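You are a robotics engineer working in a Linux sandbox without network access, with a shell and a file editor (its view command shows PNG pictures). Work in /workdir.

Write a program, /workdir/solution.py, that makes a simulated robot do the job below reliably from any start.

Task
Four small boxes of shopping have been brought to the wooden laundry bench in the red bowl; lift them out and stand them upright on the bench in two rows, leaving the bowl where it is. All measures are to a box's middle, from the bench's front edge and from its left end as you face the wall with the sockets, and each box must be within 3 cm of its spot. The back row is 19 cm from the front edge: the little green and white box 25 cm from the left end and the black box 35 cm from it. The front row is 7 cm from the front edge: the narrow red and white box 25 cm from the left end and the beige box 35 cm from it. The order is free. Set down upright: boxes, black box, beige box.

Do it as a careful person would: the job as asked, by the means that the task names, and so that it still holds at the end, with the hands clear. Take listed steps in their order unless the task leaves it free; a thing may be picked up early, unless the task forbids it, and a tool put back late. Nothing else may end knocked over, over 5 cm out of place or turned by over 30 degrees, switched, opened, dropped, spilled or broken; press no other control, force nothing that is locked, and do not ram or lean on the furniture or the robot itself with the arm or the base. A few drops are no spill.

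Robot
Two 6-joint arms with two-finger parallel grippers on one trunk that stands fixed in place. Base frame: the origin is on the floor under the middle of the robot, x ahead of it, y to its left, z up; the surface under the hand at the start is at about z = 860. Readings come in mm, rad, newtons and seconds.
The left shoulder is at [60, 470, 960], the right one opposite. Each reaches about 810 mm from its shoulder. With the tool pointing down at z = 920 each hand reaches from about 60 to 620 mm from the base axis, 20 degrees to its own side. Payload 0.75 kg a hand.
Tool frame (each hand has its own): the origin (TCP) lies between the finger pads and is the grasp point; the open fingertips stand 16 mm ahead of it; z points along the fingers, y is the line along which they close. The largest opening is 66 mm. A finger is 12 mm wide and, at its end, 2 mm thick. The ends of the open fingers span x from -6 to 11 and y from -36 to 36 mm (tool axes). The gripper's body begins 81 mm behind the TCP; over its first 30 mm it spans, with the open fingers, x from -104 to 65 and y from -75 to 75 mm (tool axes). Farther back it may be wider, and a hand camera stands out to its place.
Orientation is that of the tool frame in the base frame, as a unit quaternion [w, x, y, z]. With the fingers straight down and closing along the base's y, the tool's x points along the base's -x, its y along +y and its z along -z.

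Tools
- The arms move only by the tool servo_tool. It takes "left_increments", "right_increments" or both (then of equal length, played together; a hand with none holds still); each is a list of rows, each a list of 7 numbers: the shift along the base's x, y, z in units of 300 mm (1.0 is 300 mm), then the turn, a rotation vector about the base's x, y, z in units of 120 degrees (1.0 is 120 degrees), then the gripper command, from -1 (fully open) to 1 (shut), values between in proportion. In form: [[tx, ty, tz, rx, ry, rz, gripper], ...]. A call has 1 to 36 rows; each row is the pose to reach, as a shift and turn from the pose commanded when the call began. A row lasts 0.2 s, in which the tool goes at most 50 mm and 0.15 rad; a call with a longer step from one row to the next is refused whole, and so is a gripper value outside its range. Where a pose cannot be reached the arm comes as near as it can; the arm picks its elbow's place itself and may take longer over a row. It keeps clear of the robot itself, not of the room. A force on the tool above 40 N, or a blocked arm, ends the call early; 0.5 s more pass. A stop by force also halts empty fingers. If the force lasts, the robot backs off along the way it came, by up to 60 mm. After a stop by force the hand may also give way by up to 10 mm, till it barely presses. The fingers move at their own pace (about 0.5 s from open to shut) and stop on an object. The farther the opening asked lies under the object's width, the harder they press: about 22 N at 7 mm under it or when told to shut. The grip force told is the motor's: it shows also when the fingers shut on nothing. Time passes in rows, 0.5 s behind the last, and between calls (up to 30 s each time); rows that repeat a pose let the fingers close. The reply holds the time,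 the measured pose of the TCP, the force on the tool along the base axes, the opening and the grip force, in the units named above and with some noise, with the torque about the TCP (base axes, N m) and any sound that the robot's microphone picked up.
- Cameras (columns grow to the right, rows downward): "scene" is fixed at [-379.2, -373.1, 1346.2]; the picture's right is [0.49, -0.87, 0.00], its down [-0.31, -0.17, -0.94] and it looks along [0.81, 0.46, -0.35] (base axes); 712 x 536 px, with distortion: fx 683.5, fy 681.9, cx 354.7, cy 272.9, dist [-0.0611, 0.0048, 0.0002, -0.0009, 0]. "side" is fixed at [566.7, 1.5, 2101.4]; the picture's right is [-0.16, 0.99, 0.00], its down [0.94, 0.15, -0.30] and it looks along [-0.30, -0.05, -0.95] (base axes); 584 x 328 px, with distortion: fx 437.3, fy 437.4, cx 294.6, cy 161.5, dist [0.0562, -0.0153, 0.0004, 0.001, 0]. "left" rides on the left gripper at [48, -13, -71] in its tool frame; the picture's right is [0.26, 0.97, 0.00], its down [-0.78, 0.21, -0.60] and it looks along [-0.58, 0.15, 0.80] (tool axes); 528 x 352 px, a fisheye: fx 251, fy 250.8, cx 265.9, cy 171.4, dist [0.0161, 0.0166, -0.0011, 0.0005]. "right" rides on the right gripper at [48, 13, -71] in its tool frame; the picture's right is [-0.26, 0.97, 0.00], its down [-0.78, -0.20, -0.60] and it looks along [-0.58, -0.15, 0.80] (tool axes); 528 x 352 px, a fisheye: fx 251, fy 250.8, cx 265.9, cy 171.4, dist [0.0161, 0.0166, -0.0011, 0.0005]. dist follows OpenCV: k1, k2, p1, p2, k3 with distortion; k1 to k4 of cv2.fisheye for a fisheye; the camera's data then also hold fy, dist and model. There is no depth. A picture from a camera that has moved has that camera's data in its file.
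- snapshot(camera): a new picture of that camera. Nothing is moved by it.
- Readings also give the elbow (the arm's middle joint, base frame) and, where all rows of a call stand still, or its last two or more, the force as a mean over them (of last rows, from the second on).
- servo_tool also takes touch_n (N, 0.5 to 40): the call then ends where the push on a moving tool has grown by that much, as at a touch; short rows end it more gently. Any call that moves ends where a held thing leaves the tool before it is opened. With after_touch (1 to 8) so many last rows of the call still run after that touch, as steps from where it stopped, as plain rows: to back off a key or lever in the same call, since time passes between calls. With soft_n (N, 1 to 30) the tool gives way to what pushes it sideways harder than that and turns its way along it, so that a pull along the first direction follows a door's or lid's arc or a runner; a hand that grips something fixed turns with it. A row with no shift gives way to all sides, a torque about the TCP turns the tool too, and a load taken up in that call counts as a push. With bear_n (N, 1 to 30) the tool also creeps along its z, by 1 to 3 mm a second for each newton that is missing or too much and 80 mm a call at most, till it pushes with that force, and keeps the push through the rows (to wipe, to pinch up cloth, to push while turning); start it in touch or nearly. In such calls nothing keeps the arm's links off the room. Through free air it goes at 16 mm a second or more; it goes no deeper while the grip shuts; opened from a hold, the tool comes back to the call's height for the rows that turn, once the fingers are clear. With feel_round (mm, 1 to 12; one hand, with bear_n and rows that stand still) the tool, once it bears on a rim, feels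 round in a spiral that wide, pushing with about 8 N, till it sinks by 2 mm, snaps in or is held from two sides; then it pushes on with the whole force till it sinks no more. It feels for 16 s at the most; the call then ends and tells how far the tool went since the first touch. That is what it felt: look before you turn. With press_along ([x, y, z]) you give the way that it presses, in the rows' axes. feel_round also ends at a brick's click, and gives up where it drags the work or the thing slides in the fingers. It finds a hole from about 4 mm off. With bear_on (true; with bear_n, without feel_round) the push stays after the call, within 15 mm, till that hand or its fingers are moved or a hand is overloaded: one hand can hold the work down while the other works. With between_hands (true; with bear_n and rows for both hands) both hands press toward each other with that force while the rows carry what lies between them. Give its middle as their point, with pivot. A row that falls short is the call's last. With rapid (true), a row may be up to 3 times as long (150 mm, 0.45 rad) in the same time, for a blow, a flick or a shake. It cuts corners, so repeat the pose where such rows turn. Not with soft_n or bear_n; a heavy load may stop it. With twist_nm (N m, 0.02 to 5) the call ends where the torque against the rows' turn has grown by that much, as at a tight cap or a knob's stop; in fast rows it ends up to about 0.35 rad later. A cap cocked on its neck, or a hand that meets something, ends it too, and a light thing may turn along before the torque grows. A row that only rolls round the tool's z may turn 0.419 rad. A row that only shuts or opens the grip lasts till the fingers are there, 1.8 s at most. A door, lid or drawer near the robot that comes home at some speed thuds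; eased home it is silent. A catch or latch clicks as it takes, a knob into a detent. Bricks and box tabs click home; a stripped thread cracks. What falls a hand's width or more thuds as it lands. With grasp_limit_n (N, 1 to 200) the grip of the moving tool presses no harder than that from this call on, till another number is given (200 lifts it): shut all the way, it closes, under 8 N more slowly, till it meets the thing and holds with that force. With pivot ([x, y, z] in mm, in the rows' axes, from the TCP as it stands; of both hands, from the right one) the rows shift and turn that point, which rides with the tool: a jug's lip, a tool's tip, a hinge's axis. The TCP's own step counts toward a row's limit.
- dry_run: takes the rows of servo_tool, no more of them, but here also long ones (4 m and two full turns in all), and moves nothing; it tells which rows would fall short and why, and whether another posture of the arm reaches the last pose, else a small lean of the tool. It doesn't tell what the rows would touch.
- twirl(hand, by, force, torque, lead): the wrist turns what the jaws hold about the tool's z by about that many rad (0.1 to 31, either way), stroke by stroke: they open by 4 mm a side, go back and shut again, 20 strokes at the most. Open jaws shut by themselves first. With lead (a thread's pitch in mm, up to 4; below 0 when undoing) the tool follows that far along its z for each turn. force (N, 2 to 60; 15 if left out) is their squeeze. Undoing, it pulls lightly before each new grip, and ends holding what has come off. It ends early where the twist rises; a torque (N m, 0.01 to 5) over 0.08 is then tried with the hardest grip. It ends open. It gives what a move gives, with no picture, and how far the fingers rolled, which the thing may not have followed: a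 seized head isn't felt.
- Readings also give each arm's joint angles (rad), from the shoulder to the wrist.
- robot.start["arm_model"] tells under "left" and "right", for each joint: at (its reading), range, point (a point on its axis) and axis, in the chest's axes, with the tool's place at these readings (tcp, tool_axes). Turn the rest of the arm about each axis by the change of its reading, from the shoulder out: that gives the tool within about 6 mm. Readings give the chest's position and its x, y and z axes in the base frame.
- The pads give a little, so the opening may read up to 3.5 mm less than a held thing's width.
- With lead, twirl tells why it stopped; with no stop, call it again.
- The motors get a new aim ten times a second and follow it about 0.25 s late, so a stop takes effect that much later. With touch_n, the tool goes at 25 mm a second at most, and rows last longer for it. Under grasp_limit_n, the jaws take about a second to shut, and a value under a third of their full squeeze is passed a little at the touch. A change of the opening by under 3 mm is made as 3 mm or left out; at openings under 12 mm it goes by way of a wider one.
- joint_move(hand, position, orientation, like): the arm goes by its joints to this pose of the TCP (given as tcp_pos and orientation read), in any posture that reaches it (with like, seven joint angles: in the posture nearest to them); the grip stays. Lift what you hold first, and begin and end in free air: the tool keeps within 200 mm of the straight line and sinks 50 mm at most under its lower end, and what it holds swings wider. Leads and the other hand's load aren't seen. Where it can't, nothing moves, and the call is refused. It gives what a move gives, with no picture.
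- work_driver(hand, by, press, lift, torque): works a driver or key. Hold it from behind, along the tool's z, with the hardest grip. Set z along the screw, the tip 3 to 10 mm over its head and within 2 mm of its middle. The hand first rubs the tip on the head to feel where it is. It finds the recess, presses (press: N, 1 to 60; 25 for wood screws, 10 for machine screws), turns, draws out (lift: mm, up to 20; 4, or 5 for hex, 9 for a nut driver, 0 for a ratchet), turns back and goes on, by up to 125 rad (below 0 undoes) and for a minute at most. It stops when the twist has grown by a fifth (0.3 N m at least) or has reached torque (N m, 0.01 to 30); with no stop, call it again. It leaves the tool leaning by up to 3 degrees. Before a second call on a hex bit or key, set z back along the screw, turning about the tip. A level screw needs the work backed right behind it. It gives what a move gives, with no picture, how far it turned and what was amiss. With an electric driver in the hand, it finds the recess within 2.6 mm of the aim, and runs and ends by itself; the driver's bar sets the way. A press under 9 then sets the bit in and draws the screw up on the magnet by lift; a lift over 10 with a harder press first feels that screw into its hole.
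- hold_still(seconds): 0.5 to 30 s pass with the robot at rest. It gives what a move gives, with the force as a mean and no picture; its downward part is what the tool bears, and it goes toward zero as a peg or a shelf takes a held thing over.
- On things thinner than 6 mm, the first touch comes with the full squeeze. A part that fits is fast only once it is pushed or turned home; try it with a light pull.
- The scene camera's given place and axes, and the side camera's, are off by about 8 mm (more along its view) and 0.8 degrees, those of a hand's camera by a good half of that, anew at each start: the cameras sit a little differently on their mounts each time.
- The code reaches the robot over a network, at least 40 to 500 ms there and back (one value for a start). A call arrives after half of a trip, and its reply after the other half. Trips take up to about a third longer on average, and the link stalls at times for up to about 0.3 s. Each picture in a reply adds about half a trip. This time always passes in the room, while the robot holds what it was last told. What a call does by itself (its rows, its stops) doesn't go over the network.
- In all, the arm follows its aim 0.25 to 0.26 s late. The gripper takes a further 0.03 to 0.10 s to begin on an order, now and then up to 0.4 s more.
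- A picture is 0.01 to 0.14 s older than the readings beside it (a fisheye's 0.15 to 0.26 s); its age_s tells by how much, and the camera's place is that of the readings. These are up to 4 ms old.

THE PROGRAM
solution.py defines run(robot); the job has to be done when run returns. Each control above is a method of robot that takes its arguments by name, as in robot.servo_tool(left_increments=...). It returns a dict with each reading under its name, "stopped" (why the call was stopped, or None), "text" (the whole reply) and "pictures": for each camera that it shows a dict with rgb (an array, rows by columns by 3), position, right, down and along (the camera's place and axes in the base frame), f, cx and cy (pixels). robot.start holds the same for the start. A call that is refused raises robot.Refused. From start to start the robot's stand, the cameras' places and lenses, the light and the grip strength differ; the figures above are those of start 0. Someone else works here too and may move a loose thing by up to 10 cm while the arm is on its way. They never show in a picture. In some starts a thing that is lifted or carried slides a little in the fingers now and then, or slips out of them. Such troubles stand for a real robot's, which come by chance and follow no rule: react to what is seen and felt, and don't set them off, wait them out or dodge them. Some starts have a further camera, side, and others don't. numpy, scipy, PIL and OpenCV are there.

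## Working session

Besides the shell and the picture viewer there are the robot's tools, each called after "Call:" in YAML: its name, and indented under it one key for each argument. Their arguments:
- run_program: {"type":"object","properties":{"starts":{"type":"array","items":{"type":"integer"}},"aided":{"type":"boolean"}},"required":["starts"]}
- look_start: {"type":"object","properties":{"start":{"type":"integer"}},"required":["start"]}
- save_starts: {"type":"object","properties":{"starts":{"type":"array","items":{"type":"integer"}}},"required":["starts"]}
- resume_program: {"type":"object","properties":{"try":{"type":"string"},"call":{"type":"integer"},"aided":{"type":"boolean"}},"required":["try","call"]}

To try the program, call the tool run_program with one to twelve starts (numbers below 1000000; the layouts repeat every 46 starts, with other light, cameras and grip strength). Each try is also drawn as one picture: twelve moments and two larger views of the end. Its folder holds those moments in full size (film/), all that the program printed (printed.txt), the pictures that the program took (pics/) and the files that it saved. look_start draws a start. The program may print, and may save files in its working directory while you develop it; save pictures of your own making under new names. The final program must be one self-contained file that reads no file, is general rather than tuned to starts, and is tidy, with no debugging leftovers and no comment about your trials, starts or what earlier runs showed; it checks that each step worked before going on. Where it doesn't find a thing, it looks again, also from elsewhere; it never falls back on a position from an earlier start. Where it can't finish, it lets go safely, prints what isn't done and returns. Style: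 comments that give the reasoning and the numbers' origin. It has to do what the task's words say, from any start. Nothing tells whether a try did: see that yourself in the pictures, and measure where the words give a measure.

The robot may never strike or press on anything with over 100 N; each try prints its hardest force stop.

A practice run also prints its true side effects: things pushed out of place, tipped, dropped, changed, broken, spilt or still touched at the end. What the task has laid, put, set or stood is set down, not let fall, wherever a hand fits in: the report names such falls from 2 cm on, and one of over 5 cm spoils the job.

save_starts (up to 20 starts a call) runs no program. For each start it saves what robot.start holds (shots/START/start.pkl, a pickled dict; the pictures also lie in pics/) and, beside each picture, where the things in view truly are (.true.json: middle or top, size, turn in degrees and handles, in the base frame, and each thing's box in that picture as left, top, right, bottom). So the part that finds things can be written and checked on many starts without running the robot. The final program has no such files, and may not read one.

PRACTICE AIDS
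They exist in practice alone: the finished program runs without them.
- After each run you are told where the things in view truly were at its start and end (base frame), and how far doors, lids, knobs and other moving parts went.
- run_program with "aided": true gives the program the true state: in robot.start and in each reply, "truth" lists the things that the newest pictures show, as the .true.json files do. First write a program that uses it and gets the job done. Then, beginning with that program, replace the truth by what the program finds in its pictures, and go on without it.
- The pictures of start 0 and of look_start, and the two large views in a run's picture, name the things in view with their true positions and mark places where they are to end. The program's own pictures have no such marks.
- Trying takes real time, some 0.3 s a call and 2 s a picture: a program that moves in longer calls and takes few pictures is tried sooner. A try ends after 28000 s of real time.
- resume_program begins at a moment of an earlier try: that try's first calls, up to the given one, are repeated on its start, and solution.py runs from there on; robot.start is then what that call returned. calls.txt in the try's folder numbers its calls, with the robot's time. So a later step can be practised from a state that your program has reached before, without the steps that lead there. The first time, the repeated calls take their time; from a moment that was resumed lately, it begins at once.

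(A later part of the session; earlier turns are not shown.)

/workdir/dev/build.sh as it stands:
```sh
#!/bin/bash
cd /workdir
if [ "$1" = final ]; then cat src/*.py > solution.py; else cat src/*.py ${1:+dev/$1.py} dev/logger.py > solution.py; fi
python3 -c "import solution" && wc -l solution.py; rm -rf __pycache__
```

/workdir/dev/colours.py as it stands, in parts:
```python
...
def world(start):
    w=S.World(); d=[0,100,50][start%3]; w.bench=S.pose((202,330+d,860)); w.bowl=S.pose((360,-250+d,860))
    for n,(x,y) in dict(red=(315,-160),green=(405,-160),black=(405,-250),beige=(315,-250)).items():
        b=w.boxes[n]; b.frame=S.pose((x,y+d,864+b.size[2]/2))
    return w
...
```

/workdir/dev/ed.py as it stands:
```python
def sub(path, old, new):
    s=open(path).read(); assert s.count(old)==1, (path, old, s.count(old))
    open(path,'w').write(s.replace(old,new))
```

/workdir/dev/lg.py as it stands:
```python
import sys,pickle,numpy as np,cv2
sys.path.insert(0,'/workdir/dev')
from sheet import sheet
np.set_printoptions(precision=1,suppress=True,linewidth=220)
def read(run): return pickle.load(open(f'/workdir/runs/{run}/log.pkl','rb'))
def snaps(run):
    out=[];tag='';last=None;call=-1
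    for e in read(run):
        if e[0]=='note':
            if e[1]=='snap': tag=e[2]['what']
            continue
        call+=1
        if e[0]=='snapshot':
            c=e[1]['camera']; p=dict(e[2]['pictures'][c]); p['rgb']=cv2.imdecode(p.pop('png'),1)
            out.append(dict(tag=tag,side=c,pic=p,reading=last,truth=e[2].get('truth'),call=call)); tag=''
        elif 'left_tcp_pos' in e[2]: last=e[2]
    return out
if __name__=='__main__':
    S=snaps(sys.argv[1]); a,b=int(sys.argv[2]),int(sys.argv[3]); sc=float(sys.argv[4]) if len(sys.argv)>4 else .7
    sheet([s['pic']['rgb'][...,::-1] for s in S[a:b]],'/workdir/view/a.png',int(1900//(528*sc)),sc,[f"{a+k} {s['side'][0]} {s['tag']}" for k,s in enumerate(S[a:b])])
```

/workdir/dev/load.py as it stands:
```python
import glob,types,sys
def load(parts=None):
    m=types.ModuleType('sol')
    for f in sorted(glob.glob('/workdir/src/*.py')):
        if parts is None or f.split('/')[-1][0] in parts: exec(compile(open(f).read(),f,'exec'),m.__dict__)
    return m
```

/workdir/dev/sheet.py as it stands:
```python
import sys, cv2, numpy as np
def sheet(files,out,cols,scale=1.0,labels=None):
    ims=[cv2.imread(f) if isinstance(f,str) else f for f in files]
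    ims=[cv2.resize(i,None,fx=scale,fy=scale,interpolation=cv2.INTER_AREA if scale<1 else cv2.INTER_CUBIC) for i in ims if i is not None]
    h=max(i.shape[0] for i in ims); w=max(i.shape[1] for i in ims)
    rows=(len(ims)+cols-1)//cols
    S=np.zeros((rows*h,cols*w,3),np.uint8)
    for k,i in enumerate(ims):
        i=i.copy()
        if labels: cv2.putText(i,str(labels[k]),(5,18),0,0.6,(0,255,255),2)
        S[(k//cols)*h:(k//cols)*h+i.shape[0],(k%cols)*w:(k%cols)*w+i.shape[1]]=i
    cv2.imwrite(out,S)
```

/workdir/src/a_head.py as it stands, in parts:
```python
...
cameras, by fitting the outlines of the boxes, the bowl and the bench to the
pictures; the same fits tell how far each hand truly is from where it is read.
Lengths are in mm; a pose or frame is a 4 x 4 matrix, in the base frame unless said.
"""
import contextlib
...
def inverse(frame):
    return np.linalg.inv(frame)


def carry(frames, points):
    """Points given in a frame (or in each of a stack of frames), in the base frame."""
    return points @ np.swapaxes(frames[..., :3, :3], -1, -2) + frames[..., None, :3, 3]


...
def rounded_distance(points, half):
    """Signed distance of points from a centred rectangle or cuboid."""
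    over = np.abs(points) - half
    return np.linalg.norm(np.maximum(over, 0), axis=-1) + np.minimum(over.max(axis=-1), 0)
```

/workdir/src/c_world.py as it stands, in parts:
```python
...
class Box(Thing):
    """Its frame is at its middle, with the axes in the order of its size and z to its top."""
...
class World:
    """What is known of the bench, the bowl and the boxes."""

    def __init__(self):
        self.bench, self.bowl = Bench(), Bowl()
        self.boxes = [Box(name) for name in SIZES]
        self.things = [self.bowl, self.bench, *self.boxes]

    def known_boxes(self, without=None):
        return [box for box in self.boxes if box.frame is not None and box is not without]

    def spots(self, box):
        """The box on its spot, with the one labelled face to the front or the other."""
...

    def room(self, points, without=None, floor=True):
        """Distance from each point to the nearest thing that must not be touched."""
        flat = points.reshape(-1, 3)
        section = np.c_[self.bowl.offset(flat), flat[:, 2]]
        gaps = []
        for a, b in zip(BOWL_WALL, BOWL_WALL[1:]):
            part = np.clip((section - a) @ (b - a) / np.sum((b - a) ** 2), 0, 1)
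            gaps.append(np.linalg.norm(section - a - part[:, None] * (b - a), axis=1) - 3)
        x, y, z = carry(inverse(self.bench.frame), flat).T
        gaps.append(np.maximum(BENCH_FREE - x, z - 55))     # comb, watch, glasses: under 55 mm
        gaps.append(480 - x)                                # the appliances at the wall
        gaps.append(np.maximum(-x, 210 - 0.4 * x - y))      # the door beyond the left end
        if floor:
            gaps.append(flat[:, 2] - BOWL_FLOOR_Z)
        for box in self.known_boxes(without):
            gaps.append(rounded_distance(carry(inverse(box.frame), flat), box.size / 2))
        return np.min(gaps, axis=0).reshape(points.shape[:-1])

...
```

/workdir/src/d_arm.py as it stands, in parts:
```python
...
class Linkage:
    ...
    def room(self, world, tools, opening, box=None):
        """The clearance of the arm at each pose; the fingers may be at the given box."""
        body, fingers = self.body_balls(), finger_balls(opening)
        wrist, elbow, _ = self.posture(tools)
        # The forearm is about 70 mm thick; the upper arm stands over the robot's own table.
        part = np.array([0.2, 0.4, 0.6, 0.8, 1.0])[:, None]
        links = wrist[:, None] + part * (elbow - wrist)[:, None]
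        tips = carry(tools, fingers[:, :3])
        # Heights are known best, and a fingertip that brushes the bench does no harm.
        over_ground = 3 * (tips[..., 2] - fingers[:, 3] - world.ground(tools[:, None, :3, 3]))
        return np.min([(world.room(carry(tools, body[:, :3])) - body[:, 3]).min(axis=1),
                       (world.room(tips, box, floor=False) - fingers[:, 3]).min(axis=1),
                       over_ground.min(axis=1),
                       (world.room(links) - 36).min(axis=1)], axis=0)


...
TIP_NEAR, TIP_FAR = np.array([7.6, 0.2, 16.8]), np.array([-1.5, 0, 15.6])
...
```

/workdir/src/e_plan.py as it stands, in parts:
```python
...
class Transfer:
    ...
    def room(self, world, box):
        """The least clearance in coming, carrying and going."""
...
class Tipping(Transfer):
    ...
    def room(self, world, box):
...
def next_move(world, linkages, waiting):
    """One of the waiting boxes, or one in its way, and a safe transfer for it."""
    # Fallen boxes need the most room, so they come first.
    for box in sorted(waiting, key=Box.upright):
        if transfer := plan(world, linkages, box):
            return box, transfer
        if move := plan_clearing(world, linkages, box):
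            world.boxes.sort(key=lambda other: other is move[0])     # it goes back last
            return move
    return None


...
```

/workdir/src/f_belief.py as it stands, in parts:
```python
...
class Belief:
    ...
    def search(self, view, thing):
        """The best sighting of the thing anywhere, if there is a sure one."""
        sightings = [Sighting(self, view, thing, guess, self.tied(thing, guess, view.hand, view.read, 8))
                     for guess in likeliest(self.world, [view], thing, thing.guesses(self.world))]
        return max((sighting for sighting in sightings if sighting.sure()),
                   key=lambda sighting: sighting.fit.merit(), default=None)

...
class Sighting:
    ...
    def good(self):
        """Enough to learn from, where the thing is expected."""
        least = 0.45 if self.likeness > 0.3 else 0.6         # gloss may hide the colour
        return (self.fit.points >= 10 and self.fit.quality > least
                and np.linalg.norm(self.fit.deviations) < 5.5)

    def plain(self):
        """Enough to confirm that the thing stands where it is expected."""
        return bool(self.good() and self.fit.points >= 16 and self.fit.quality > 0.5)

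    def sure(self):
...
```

View /workdir/view/a.png

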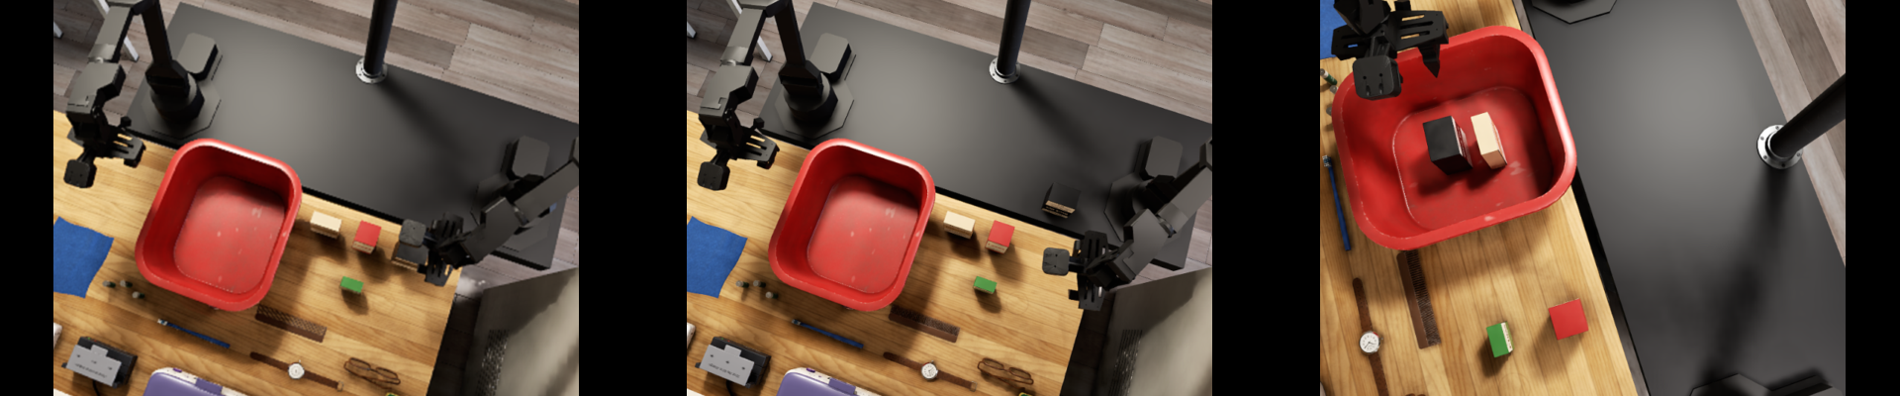

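```bash
cd /workdir; cat dev/ed.py; python3 - <<'E'
import sys; sys.path.insert(0,'dev')
from ed import sub
sub('src/c_world.py','''    """What is known of the bench, the bowl and the boxes."""

''','''    """What is known of the bench, the bowl and the boxes."""
    give = 0             # how far the slanted back of a finger may ease a box aside

''')
sub('src/c_world.py','''    def room(self, points, without=None, floor=True):
        """Distance from each point to the nearest thing that must not be touched."""
''','''    def room(self, points, without=None, floor=True, give=0):
        """Distance from each point to the nearest thing that must not be touched."""
''')
sub('src/c_world.py','''            gaps.append(rounded_distance(carry(inverse(box.frame), flat), box.size / 2))
''','''            gap = rounded_distance(carry(inverse(box.frame), points), box.size / 2)
            gaps.append(np.ravel(gap + give))
''')
sub('src/d_arm.py','''        return np.min([(world.room(carry(tools, body[:, :3])) - body[:, 3]).min(axis=1),
                       (world.room(tips, box, floor=False) - fingers[:, 3]).min(axis=1),
''','''        # A finger's tip always has to find a gap; its slant begins behind the tip.
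        give = world.give * np.clip((TIP_FAR[2] - fingers[:, 2]) / 30, 0, 1)
        return np.min([(world.room(carry(tools, body[:, :3])) - body[:, 3]).min(axis=1),
                       (world.room(tips, box, floor=False, give=give) - fingers[:, 3]).min(axis=1),
''')
sub('src/e_plan.py','''    # Fallen boxes need the most room, so they come first.
    for box in sorted(waiting, key=Box.upright):
        if transfer''','''    # Fallen boxes need the most room, so they come first.  As a last resort a finger may
    # press a neighbour aside: by a centimetre at its top, which no box here topples from.
    for give, box in itertools.product((0, 16), sorted(waiting, key=Box.upright)):
        world.give = give
        if transfer''')
E
cat dev/exp4.py; grep -n "" runs/026_start53/calls.txt | sed -n '132,140p' | cut -c1-150
```

```text
def sub(path, old, new):
    s=open(path).read(); assert s.count(old)==1, (path, old, s.count(old))
    open(path,'w').write(s.replace(old,new))


# ---- development: the whole job from a resumed moment
_job_run=run
def run(robot):
    st=robot.start; st.setdefault('pictures',{})
    for s in ('left','right'): st['pictures'][s]=robot.snapshot(camera=s)['pictures'][s]
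    _job_run(robot)
_NOW=[None]; _move=Job.move
def _note_move(self,box,tr):
    _NOW[0]=box.name; print('move',box.name,type(tr).__name__,tr.linkage.side,'from',box.frame[:3,3].round(),'up',box.frame[2,:3].round(2),'to',tr.place[:3,3].round(),'up',tr.place[2,:3].round(1),'merit %.0f'%tr.merit,'t',self.left.reading['time'] if tr.linkage.side=='left' else self.right.reading['time'])
    return _move(self,box,tr)
Job.move=_note_move
132:132 424.0 s servo_tool
133:133 425.5 s servo_tool
134:134 427.9 s servo_tool
135:135 430.6 s servo_tool
136:136 430.9 s snapshot
137:137 467.1 s servo_tool
138:138 471.1 s servo_tool
139:139 471.5 s snapshot
140:140 475.2 s servo_tool
```

```bash
cd /workdir; dev/build.sh exp4
```

```text
1737 solution.py
```

Call:
resume_program:
  try: "026_start53"
  call: 135
  aided: true

```text
start 53: the program ran to its end; ended at 1033 s after 205 calls; force stops 0; side effects: none; picture: runs/027_start53/film.png
truly, at the start (base frame, mm): laces box middle [315.0, -60.0, 924.0], turned -90.0 degrees; laundry bench top [441.0, -470.0, 860.0], turned -90.0 degrees; floss box middle [405.0, -60.0, 899.0], turned -90.0 degrees; black dye box middle [405.0, -150.0, 914.0], turned -90.0 degrees; plasters box middle [315.0, -150.0, 914.0], turned -90.0 degrees; washing up bowl middle [360.0, -150.0, 935.0], turned 0.0 degrees; comb middle [520.0, 70.0, 862.0], turned -90.0 degrees; folded glasses middle [570.0, 290.0, 881.0], turned -90.0 degrees; toothbrush middle [620.0, -142.0, 869.0], turned -180.0 degrees; rechargeable battery middle [580.0, -300.0, 885.0], turned -90.0 degrees; rechargeable battery middle [565.0, -340.0, 885.0], turned -90.0 degrees; wristwatch middle [620.0, 120.0, 865.0], turned -90.0 degrees; rechargeable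 battery middle [580.0, -380.0, 885.0], turned -90.0 degrees; ultraviolet steriliser start button middle [707.0, -140.0, 900.0], slid to -0.0 (shut 0.0, open 3.0); laundry bench left top drawer middle [399.0, 125.0, 659.0], slid to 0.0 (shut 0.0, open 390.0); ultrasonic cleaner start button middle [712.0, 200.0, 915.0], slid to -0.0 (shut 0.0, open 3.0)
truly, at the end (base frame, mm): laces box middle [271.0, 185.0, 920.0], turned -180.0 degrees; laundry bench top [441.0, -470.0, 860.0], turned -90.0 degrees; floss box middle [392.0, 181.0, 895.0], turned -90.0 degrees; black dye box middle [393.0, 76.0, 910.0], turned -90.0 degrees; plasters box middle [272.0, 76.0, 910.0], turned -90.0 degrees; washing up bowl middle [360.0, -150.0, 935.0], turned 0.0 degrees; rechargeable battery middle [565.0, -340.0, 885.0], turned -90.0 degrees; comb middle [520.0, 70.0, 862.0], turned -90.0 degrees; rechargeable battery middle [580.0, -380.0, 885.0], turned -90.0 degrees; handkerchief middle [554.0, -515.0, 861.0], its own corners [[469.0, -426.0, 862.0], [465.0, -589.0, 862.0], [629.0, -599.0, 861.0], [634.0, -434.0, 862.0]], 100% lying open; rechargeable battery middle [580.0, -300.0, 885.0], turned -90.0 degrees; folded glasses middle [570.0, 290.0, 881.0], turned -90.0 degrees; electric toothbrush head middle [676.0, -575.0, 1065.0], turned to -0.0 degrees (shut 0.0, open 360.0); wristwatch middle [620.0, 120.0, 865.0], turned -90.0 degrees; electric toothbrush middle [685.0, -575.0, 965.0], turned -90.0 degrees
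truly, parts that move: ultraviolet steriliser start button slides from 0 (shut) to 3 (open) mm: -0 at the start, -0 to -0 on the way, -0 at the end; laundry bench left top drawer slides from 0 (shut) to 390 (open) mm: 0 at the start, 0 to 0 on the way, 0 at the end; ultrasonic cleaner start button slides from 0 (shut) to 3 (open) mm: -0 at the start, -0 to -0 on the way, -0 at the end; bathroom door handle turns from 0 (shut) to 40 (open) degrees: -0 at the start, -0 to -0 on the way, -0 at the end; bathroom door turns from 0 (shut) to 100 (open) degrees: 92 at the start, 92 to 92 on the way, 92 at the end; battery charger contact lid turns from 0 (shut) to 160 (open) degrees: -0 at the start, -0 to -0 on the way, -0 at the end; ultraviolet steriliser lid turns from 0 (shut) to 100 (open) degrees: -0 at the start, -0 to -0 on the way, -0 at the end; electric toothbrush head turns from 0 (shut) to 360 (open) degrees: -0 at the start, -0 to -0 on the way, -0 at the end
move red Transfer left from [275. 178. 920.] up [0. 0. 1.] to [278. 179. 920.] up [0. 0. 1.] merit 22 t 544.3
move green Transfer left from [397. 179. 895.] up [0. 0. 1.] to [396. 179. 895.] up [0. 0. 1.] merit 20 t 611.2
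move black Transfer right from [ 389. -166.  914.] up [0. 0. 1.] to [251.  94. 910.] up [0. 0. 1.] merit 12 t 531.4
Trying again: the black box is not where it was.
move black Transfer right from [ 394. -166.  914.] up [0. 0. 1.] to [251.  64. 910.] up [0. 0. 1.] merit -6 t 729.3
Trying again: the black box is not where it was.
move black Transfer right from [ 393. -166.  914.] up [0. 0. 1.] to [251.  93. 910.] up [0. 0. 1.] merit 13 t 764.6
move black Transfer left from [247.  95. 910.] up [-0.  0.  1.] to [396.  79. 910.] up [0. 0. 1.] merit 14 t 707.7
move beige Transfer right from [ 320. -152.  914.] up [0. 0. 1.] to [250.  94. 910.] up [0. 0. 1.] merit 13 t 855.5
move beige Transfer left from [250.  96. 910.] up [-0.  0.  1.] to [275.  79. 910.] up [0. 0. 1.] merit 15 t 911.4
All four boxes stand on their spots.
```

```bash
cd /workdir; export OMP_NUM_THREADS=1; python3 dev/show.py 027_start53 txrHLl | cut -c1-200 | sed -n '/black right/,/black left/p' | head -40; python3 dev/show.py 026_start57 txrHLl | cut -c1-200 | grep -B4 "not where"
```

```text
[79] t=672 black right room 14 [ 389. -166.  938.] y89 l15 -> [251.  94. 934.] y75 l15
  #30 r check_way<reach_for: bowl[ 367. -152.] bench[205. 429.] red[ 3. -0.] beige[ 8. -4.] ?black:39,q0.30,l0.9,d1 ['black']
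   ** [82] ('the black box is not where it was',)
  #31 r survey<find_boxes: bowl[ 367. -152.] beige[ 8. -4.]  ['black']
  #32 r survey<find_boxes: bowl[ 366. -152.] beige[ 8. -4.]  ['black']
  #33 r survey<find_boxes: bowl[ 366. -152.] bench[206. 429.] beige[ 8. -4.]  ['black']
      recover black true [386.0, -164.0, 914.0] tilt 0 high [100.] err [ 8. -2. -0.] up [0. 0. 1.] votes [0.82, 0.0, -0.02]
[89] t=729 black right room 6 [ 394. -166.  949.] y-91 l-5 -> [251.  64. 945.] y-75 l-5
  #34 r check_way<reach_for: bowl[ 366. -152.] black[ 7. -3.] beige[ 8. -4.]  
  #35 r check_way<reach_for: beige[ 8. -4.]  
   ** [93] ('the black box is not where it was',)
  #36 r survey<find_boxes: bowl[ 366. -152.] beige[ 8. -4.]  ['black']
  #37 r survey<find_boxes: bowl[ 366. -152.] beige[ 8. -4.]  ['black']
  #38 r survey<find_boxes: bowl[ 366. -152.] bench[206. 428.] beige[ 8. -4.]  ['black']
      recover black true [386.0, -164.0, 914.0] tilt 0 high [100.] err [ 7. -2. -0.] up [0. 0. 1.] votes [0.79, 0.0, -0.01]
[100] t=765 black right room 15 [ 393. -166.  938.] y88 l15 -> [251.  93. 934.] y75 l15
  #39 r check_way<reach_for: bowl[ 366. -152.] bench[206. 429.] black[ 8. -2.] red[ 3. -1.] beige[ 8. -4.]  
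  #40 r check_way<reach_for: bowl[ 366. -152.] black[ 8. -2.] beige[ 8. -4.]  
  #41 r check_way<reach_for: black[ 8. -2.] beige[ 8. -4.]  
  #42 r reach_for<move: black[ 8. -2.] beige[ 8. -4.]  
  #45 r set_down<deliver: black[5. 1.] red[ 4. -0.] green[ 5. -1.]  
[124] t=842 black left room 20 [247.  95. 934.] y74 l-10 -> [396.  79. 934.] y90 l-10
[38] t=104 black right room 10 [ 398. -202.  938.] y-97 l5 -> [249.  12. 934.] y-90 l5
  #15 r check_way<reach_for: bowl[ 363. -197.] black[2. 2.] red[3. 2.] beige[3. 3.]  
  #16 r check_way<reach_for: black[3. 1.] red[3. 1.] beige[3. 2.]  
  #17 r check_way<reach_for: red[3. 1.] beige[3. 2.]  
   ** [45] ('the black box is not where it was',)
--
[53] t=161 black right room 10 [ 397. -203.  938.] y-97 l5 -> [279.  27. 934.] y-90 l5
  #21 r check_way<reach_for: bowl[ 363. -197.] black[2. 2.] red[3. 2.] beige[2. 2.]  
  #22 r check_way<reach_for: black[2. 1.] red[3. 2.] beige[2. 2.]  
  #23 r check_way<reach_for: red[3. 2.] beige[2. 2.]  
   ** [60] ('the black box is not where it was',)
```

```bash
cd /workdir; export OMP_NUM_THREADS=1; python3 dev/show.py 027_start53 p 30-35 0.9; cp view/a.png view/b.png;  python3 dev/show.py 026_start57 p 15-17 1.2; python3 - <<'E'
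import sys; sys.path.insert(0,'dev')
from lg import *
for run,ids in (('027_start53',(30,34,35,39,40,41)),('026_start57',(15,16,17,21,22,23))):
    snap=-1
    for e in read(run):
        if e[0]=='snapshot': snap+=1
        if e[0]=='note' and e[1]=='look' and snap in ids: print(run,snap,[(x[0],x[1],round(x[2],2),round(x[3],2),round(x[4],1)) for x in e[2]['sight'] if x[0]=='black'])
E
```

```text
027_start53 30 [('black', 39, 0.3, 0.95, 0.8)]
027_start53 34 [('black', 34, 0.65, 0.93, 0.6)]
027_start53 35 [('black', 34, 0.46, 0.89, 0.4)]
027_start53 39 [('black', 39, 0.68, 0.95, 0.4)]
027_start53 40 [('black', 45, 0.67, 0.95, 0.9)]
027_start53 41 [('black', 44, 0.76, 0.95, 1.3)]
026_start57 15 [('black', 37, 0.64, 0.95, 0.5)]
026_start57 16 [('black', 42, 0.53, 0.95, 0.8)]
026_start57 17 [('black', 41, 0.48, 0.95, 0.8)]
026_start57 21 [('black', 38, 0.66, 0.95, 0.6)]
026_start57 22 [('black', 41, 0.56, 0.95, 0.9)]
026_start57 23 [('black', 41, 0.5, 0.95, 0.7)]
```

View /workdir/view/b.png

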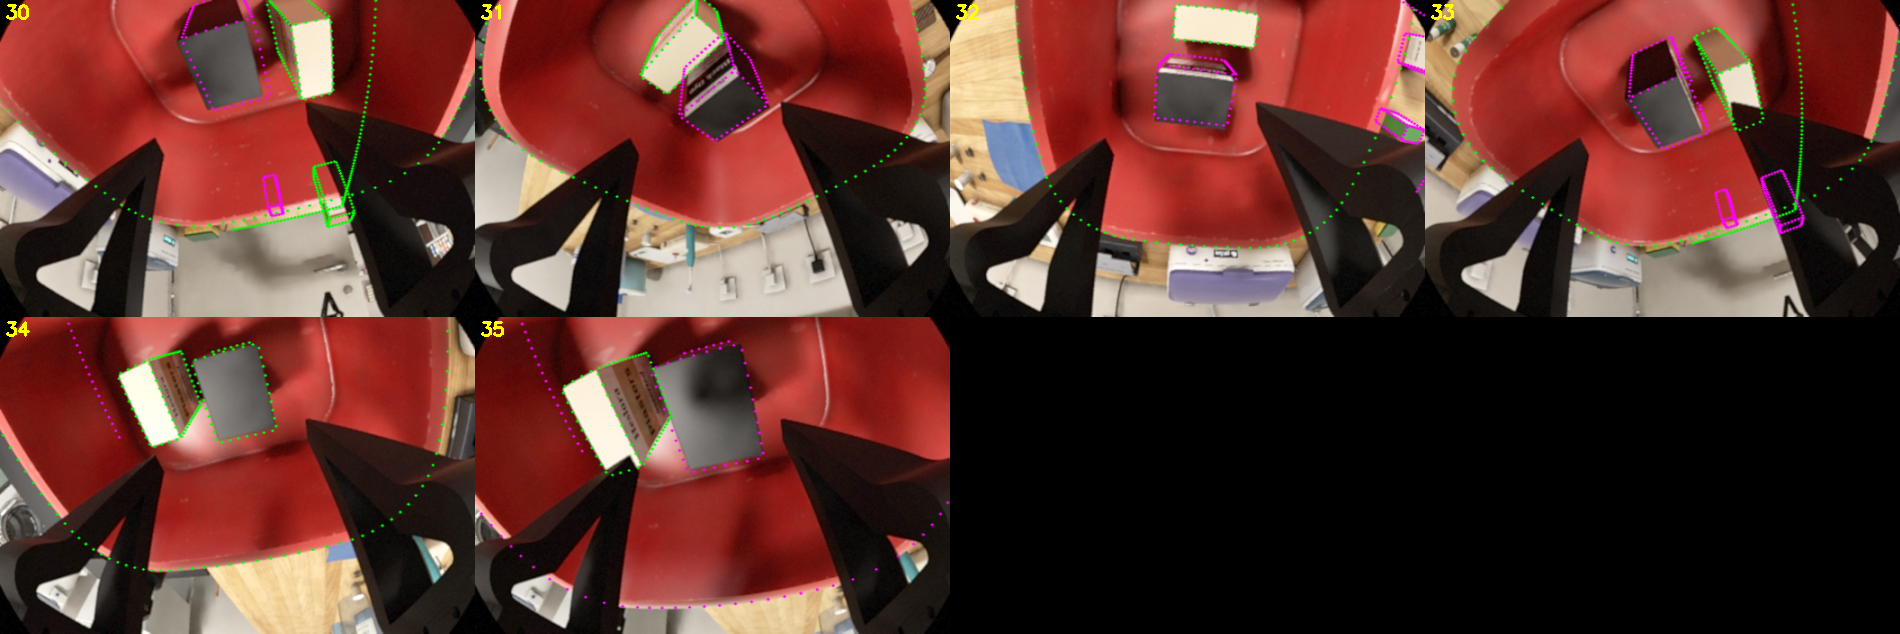

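View /workdir/view/a.png

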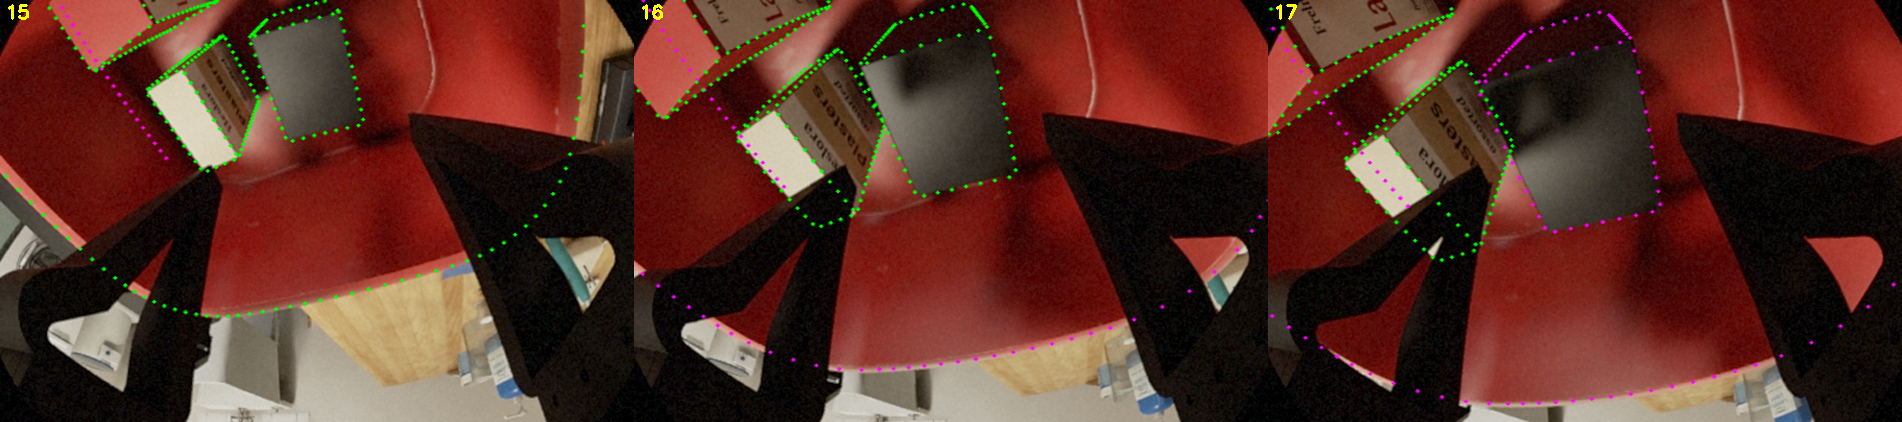

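```bash
cd /workdir; python3 - <<'E'
import sys; sys.path.insert(0,'dev')
from ed import sub
sub('src/f_belief.py','''        return bool(self.good() and self.fit.points >= 16 and self.fit.quality > 0.5)
''','''        # Dark edges in shade are faint; there the right colour makes up for it.
        return bool(self.good() and self.fit.points >= 16
                    and (self.fit.quality > 0.5 or self.likeness > 0.85))
''')
sub('src/a_head.py','''pictures; the same fits tell how far each hand truly is from where it is read.
''','''pictures; the same fits tell how far each hand truly is from where it is read.
A box that slips, falls over or is moved is found anew, stood up and set down again.
''')
E
dev/build.sh final; awk 'length>104{print FILENAME": "FNR": "length}' solution.py; python3 -m pyflakes solution.py 2>&1 | head; python3 - <<'E'
import re,ast
s=open('/workdir/solution.py').read()
t=ast.parse(s)
names=set()
for n in ast.walk(t):
    if isinstance(n,(ast.FunctionDef,ast.ClassDef)): names.add(n.name)
for n in t.body:
    if isinstance(n,ast.Assign):
        for x in ast.walk(n.targets[0]):
            if isinstance(x,ast.Name): names.add(x.id)
print([n for n in names if len(re.findall(r'\b'+n+r'\b',s))<2])
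print([l for l in s.split('\n') if re.search(r'trial|earlier run|\btry\b|start \d|truth|debug',l)])
E
dev/build.sh
```

```text
1679 solution.py
solution.py: 1077: 105
solution.py: 1145: 105
solution.py: 1222: 105
python3.13: No module named pyflakes
['__str__']
['        # First by trials drawn round the best so far, ever closer, as the pictures sharpen.', '            trials = draw.multivariate_normal(best, cover, 200)', '            trials[0] = best', '            merit = sum(overlay.support(trials, blur) for overlay in overlays)', '            ranked = trials[np.argsort(0.25 * np.square(trials).sum(axis=1) - merit)[:20]]', '    try:', '            try:', '                # Friction alone can read as the 40 N that stop a move: try the rest slowly.', '            try:', '        try:', '    try:']
1727 solution.py
```

Call:
run_program:
  starts: [118,119,120,121,122,123,124,125,126,127,128,129]

```text
start 118: the program ran to its end; ended at 477 s after 199 calls; force stops 0; side effects: none; picture: runs/028_start118/film.png
truly, at the start (base frame, mm): laces box middle [315.0, -110.0, 924.0], turned -90.0 degrees; laundry bench top [441.0, -520.0, 860.0], turned -90.0 degrees; floss box middle [405.0, -110.0, 899.0], turned -90.0 degrees; black dye box middle [405.0, -200.0, 914.0], turned -90.0 degrees; plasters box middle [315.0, -200.0, 914.0], turned -90.0 degrees; washing up bowl middle [360.0, -200.0, 935.0], turned 0.0 degrees; comb middle [520.0, 20.0, 862.0], turned -90.0 degrees; folded glasses middle [570.0, 240.0, 881.0], turned -90.0 degrees; wristwatch middle [620.0, 70.0, 865.0], turned -90.0 degrees; rechargeable battery middle [580.0, -350.0, 885.0], turned -90.0 degrees; rechargeable battery middle [565.0, -390.0, 885.0],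 turned -90.0 degrees; toothbrush middle [620.0, -193.0, 869.0], turned 180.0 degrees; laundry bench left top drawer middle [399.0, 75.0, 659.0], slid to 0.0 (shut 0.0, open 390.0); rechargeable battery middle [580.0, -430.0, 885.0], turned -90.0 degrees
truly, at the end (base frame, mm): laces box middle [273.0, 132.0, 920.0], turned -180.0 degrees; laundry bench top [441.0, -520.0, 860.0], turned -90.0 degrees; floss box middle [394.0, 128.0, 895.0], turned 90.0 degrees; black dye box middle [393.0, 30.0, 910.0], turned -90.0 degrees; plasters box middle [272.0, 28.0, 910.0], turned -90.0 degrees; washing up bowl middle [360.0, -200.0, 935.0], turned 0.0 degrees; rechargeable battery middle [565.0, -390.0, 885.0], turned -90.0 degrees; rechargeable battery middle [580.0, -430.0, 885.0], turned -90.0 degrees; comb middle [520.0, 20.0, 862.0], turned -90.0 degrees; rechargeable battery middle [580.0, -350.0, 885.0], turned -90.0 degrees; handkerchief middle [554.0, -565.0, 861.0], its own corners [[469.0, -476.0, 862.0], [465.0, -639.0, 862.0], [629.0, -649.0, 861.0], [634.0, -484.0, 862.0]], 100% lying open; folded glasses middle [570.0, 240.0, 881.0], turned -90.0 degrees; wristwatch middle [620.0, 70.0, 865.0], turned -90.0 degrees; electric toothbrush head middle [675.0, -625.0, 1065.0], turned to -0.0 degrees (shut 0.0, open 360.0); toothbrush middle [620.0, -193.0, 869.0], turned 180.0 degrees
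truly, parts that move: laundry bench left top drawer slides from 0 (shut) to 390 (open) mm: 0 at the start, 0 to 0 on the way, 0 at the end; bathroom door handle turns from 0 (shut) to 40 (open) degrees: -0 at the start, -0 to -0 on the way, -0 at the end; bathroom door turns from 0 (shut) to 100 (open) degrees: 92 at the start, 92 to 92 on the way, 92 at the end; ultraviolet steriliser start button slides from 0 (shut) to 3 (open) mm: -0 at the start, -0 to -0 on the way, -0 at the end; electric toothbrush head turns from 0 (shut) to 360 (open) degrees: -0 at the start, -0 to -0 on the way, -0 at the end; ultrasonic cleaner start button slides from 0 (shut) to 3 (open) mm: -0 at the start, -0 to -0 on the way, -0 at the end; ultraviolet steriliser lid turns from 0 (shut) to 100 (open) degrees: -0 at the start, -0 to -0 on the way, -0 at the end
All four boxes stand on their spots.

start 119: the program ran to its end; ended at 388 s after 148 calls; force stops 0; side effects: none; picture: runs/028_start119/film.png
truly, at the start (base frame, mm): laces box middle [315.0, -160.0, 924.0], turned -90.0 degrees; laundry bench top [441.0, -570.0, 860.0], turned -90.0 degrees; floss box middle [405.0, -160.0, 899.0], turned -90.0 degrees; black dye box middle [405.0, -250.0, 914.0], turned -90.0 degrees; plasters box middle [315.0, -250.0, 914.0], turned -90.0 degrees; washing up bowl middle [360.0, -250.0, 935.0], turned 0.0 degrees; comb middle [520.0, -30.0, 862.0], turned -90.0 degrees; folded glasses middle [570.0, 190.0, 881.0], turned -90.0 degrees; wristwatch middle [620.0, 20.0, 865.0], turned -90.0 degrees; toothbrush middle [620.0, -242.0, 869.0], turned -180.0 degrees; laundry bench left top drawer middle [399.0, 25.0, 659.0], slid to 0.0 (shut 0.0, open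 390.0); ultrasonic cleaner start button middle [712.0, 100.0, 915.0], slid to -0.0 (shut 0.0, open 3.0)
truly, at the end (base frame, mm): laces box middle [270.0, 77.0, 920.0], turned -91.0 degrees; floss box middle [393.0, 77.0, 895.0], turned 90.0 degrees; black dye box middle [391.0, -24.0, 910.0], turned -90.0 degrees; plasters box middle [271.0, -22.0, 910.0], turned -89.0 degrees; washing up bowl middle [360.0, -250.0, 935.0], turned 0.0 degrees; rechargeable battery middle [565.0, -440.0, 885.0], turned -90.0 degrees; rechargeable battery middle [580.0, -480.0, 885.0], turned -90.0 degrees; comb middle [520.0, -30.0, 862.0], turned -90.0 degrees; folded glasses middle [570.0, 190.0, 881.0], turned -90.0 degrees; handkerchief middle [554.0, -615.0, 861.0], its own corners [[469.0, -526.0, 862.0], [465.0, -689.0, 862.0], [629.0, -699.0, 861.0], [634.0, -534.0, 862.0]], 100% lying open; toothbrush middle [620.0, -242.0, 869.0], turned -180.0 degrees; wristwatch middle [620.0, 20.0, 865.0], turned -90.0 degrees; electric toothbrush head middle [676.0, -675.0, 1065.0], turned to -0.0 degrees (shut 0.0, open 360.0)
truly, parts that move: laundry bench left top drawer slides from 0 (shut) to 390 (open) mm: 0 at the start, 0 to 0 on the way, 0 at the end; ultrasonic cleaner start button slides from 0 (shut) to 3 (open) mm: -0 at the start, -0 to -0 on the way, -0 at the end; bathroom door handle turns from 0 (shut) to 40 (open) degrees: -0 at the start, -0 to -0 on the way, -0 at the end; door latch bolt slides from 0 (shut) to 9 (open) mm: -0 at the start, -0 to -0 on the way, -0 at the end; electric toothbrush head turns from 0 (shut) to 360 (open) degrees: -0 at the start, -0 to -0 on the way, -0 at the end; bathroom door turns from 0 (shut) to 100 (open) degrees: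 92 at the start, 92 to 92 on the way, 92 at the end; ultraviolet steriliser start button slides from 0 (shut) to 3 (open) mm: -0 at the start, -0 to -0 on the way, -0 at the end; ultraviolet steriliser lid turns from 0 (shut) to 100 (open) degrees: -0 at the start, -0 to -0 on the way, -0 at the end
All four boxes stand on their spots.

start 120: the program ran to its end; ended at 539 s after 221 calls; force stops 0; side effects: none; picture: runs/028_start120/film.png
truly, at the start (base frame, mm): laces box middle [315.0, -60.0, 924.0], turned -90.0 degrees; floss box middle [405.0, -60.0, 899.0], turned -90.0 degrees; black dye box middle [405.0, -150.0, 914.0], turned -90.0 degrees; plasters box middle [315.0, -150.0, 914.0], turned -90.0 degrees; washing up bowl middle [360.0, -150.0, 935.0], turned 0.0 degrees; comb middle [520.0, 70.0, 862.0], turned -90.0 degrees; folded glasses middle [570.0, 290.0, 881.0], turned -90.0 degrees; toothbrush middle [620.0, -143.0, 869.0], turned 180.0 degrees; wristwatch middle [620.0, 120.0, 865.0], turned -90.0 degrees; laundry bench left top drawer middle [399.0, 125.0, 659.0], slid to 0.0 (shut 0.0, open 390.0)
truly, at the end (base frame, mm): laces box middle [270.0, 179.0, 920.0], turned -91.0 degrees; laundry bench top [441.0, -470.0, 860.0], turned -90.0 degrees; floss box middle [393.0, 177.0, 895.0], turned 90.0 degrees; black dye box middle [391.0, 78.0, 910.0], turned -90.0 degrees; plasters box middle [273.0, 80.0, 910.0], turned -120.0 degrees; washing up bowl middle [360.0, -150.0, 935.0], turned 0.0 degrees; comb middle [520.0, 70.0, 862.0], turned -90.0 degrees; rechargeable battery middle [565.0, -340.0, 885.0], turned -90.0 degrees; rechargeable battery middle [580.0, -380.0, 885.0], turned -90.0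 degrees; handkerchief middle [554.0, -515.0, 861.0], its own corners [[469.0, -426.0, 862.0], [465.0, -589.0, 862.0], [629.0, -599.0, 861.0], [634.0, -434.0, 862.0]], 100% lying open; folded glasses middle [570.0, 290.0, 881.0], turned -90.0 degrees; electric toothbrush head middle [675.0, -575.0, 1065.0], turned to -0.0 degrees (shut 0.0, open 360.0); wristwatch middle [620.0, 120.0, 865.0], turned -90.0 degrees; electric toothbrush middle [685.0, -575.0, 965.0], turned -90.0 degrees; ultrasonic cleaner start button middle [712.0, 200.0, 915.0], slid to -0.0 (shut 0.0, open 3.0)
truly, parts that move: laundry bench left top drawer slides from 0 (shut) to 390 (open) mm: 0 at the start, 0 to 0 on the way, 0 at the end; bathroom door handle turns from 0 (shut) to 40 (open) degrees: -0 at the start, -0 to -0 on the way, -0 at the end; bathroom door turns from 0 (shut) to 100 (open) degrees: 92 at the start, 92 to 92 on the way, 92 at the end; ultraviolet steriliser start button slides from 0 (shut) to 3 (open) mm: -0 at the start, -0 to -0 on the way, -0 at the end; battery charger contact lid turns from 0 (shut) to 160 (open) degrees: -0 at the start, -0 to -0 on the way, -0 at the end; ultraviolet steriliser lid turns from 0 (shut) to 100 (open) degrees: -0 at the start, -0 to -0 on the way, -0 at the end; ultrasonic cleaner start button slides from 0 (shut) to 3 (open) mm: -0 at the start, -0 to -0 on the way, -0 at the end; ultrasonic cleaner lid turns from 0 (shut) to 100 (open) degrees: -0 at the start, -0 to -0 on the way, -0 at the end
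All four boxes stand on their spots.

start 121: the program ran to its end; ended at 426 s after 194 calls; force stops 0; side effects: none; picture: runs/028_start121/film.png
truly, at the start (base frame, mm): laces box middle [315.0, -110.0, 924.0], turned -90.0 degrees; laundry bench top [441.0, -520.0, 860.0], turned -90.0 degrees; floss box middle [405.0, -110.0, 899.0], turned -90.0 degrees; black dye box middle [405.0, -200.0, 914.0], turned -90.0 degrees; plasters box middle [315.0, -200.0, 914.0], turned -90.0 degrees; washing up bowl middle [360.0, -200.0, 935.0], turned 0.0 degrees; comb middle [520.0, 20.0, 862.0], turned -90.0 degrees; toothbrush middle [620.0, -192.0, 869.0], turned -180.0 degrees; rechargeable battery middle [580.0, -350.0, 885.0], turned -90.0 degrees; folded glasses middle [570.0, 240.0, 881.0], turned -90.0 degrees; rechargeable battery middle [565.0, -390.0, 885.0], turned -90.0 degrees; wristwatch middle [620.0, 70.0, 865.0], turned -90.0 degrees; rechargeable battery middle [580.0, -430.0, 885.0], turned -90.0 degrees; laundry bench left top drawer middle [399.0, 75.0, 659.0], slid to 0.0 (shut 0.0, open 390.0); ultraviolet steriliser start button middle [707.0, -190.0, 900.0], slid to -0.0 (shut 0.0, open 3.0)
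truly, at the end (base frame, mm): laces box middle [272.0, 127.0, 920.0], turned -90.0 degrees; laundry bench top [441.0, -520.0, 860.0], turned -90.0 degrees; floss box middle [389.0, 130.0, 895.0], turned 90.0 degrees; black dye box middle [391.0, 30.0, 910.0], turned -90.0 degrees; plasters box middle [271.0, 32.0, 910.0], turned -90.0 degrees; washing up bowl middle [360.0, -200.0, 935.0], turned 0.0 degrees; rechargeable battery middle [565.0, -390.0, 885.0], turned -90.0 degrees; rechargeable battery middle [580.0, -430.0, 885.0], turned -90.0 degrees; comb middle [520.0, 20.0, 862.0], turned -90.0 degrees; rechargeable battery middle [580.0, -350.0, 885.0], turned -90.0 degrees; handkerchief middle [554.0, -565.0, 861.0], its own corners [[469.0, -476.0, 862.0], [465.0, -639.0, 862.0], [629.0, -649.0, 861.0], [634.0, -484.0, 862.0]], 100% lying open; folded glasses middle [570.0, 240.0, 881.0], turned -90.0 degrees; wristwatch middle [620.0, 70.0, 865.0], turned -90.0 degrees; electric toothbrush head middle [676.0, -625.0, 1065.0], turned to -0.0 degrees (shut 0.0, open 360.0); toothbrush middle [620.0, -192.0, 869.0], turned -180.0 degrees
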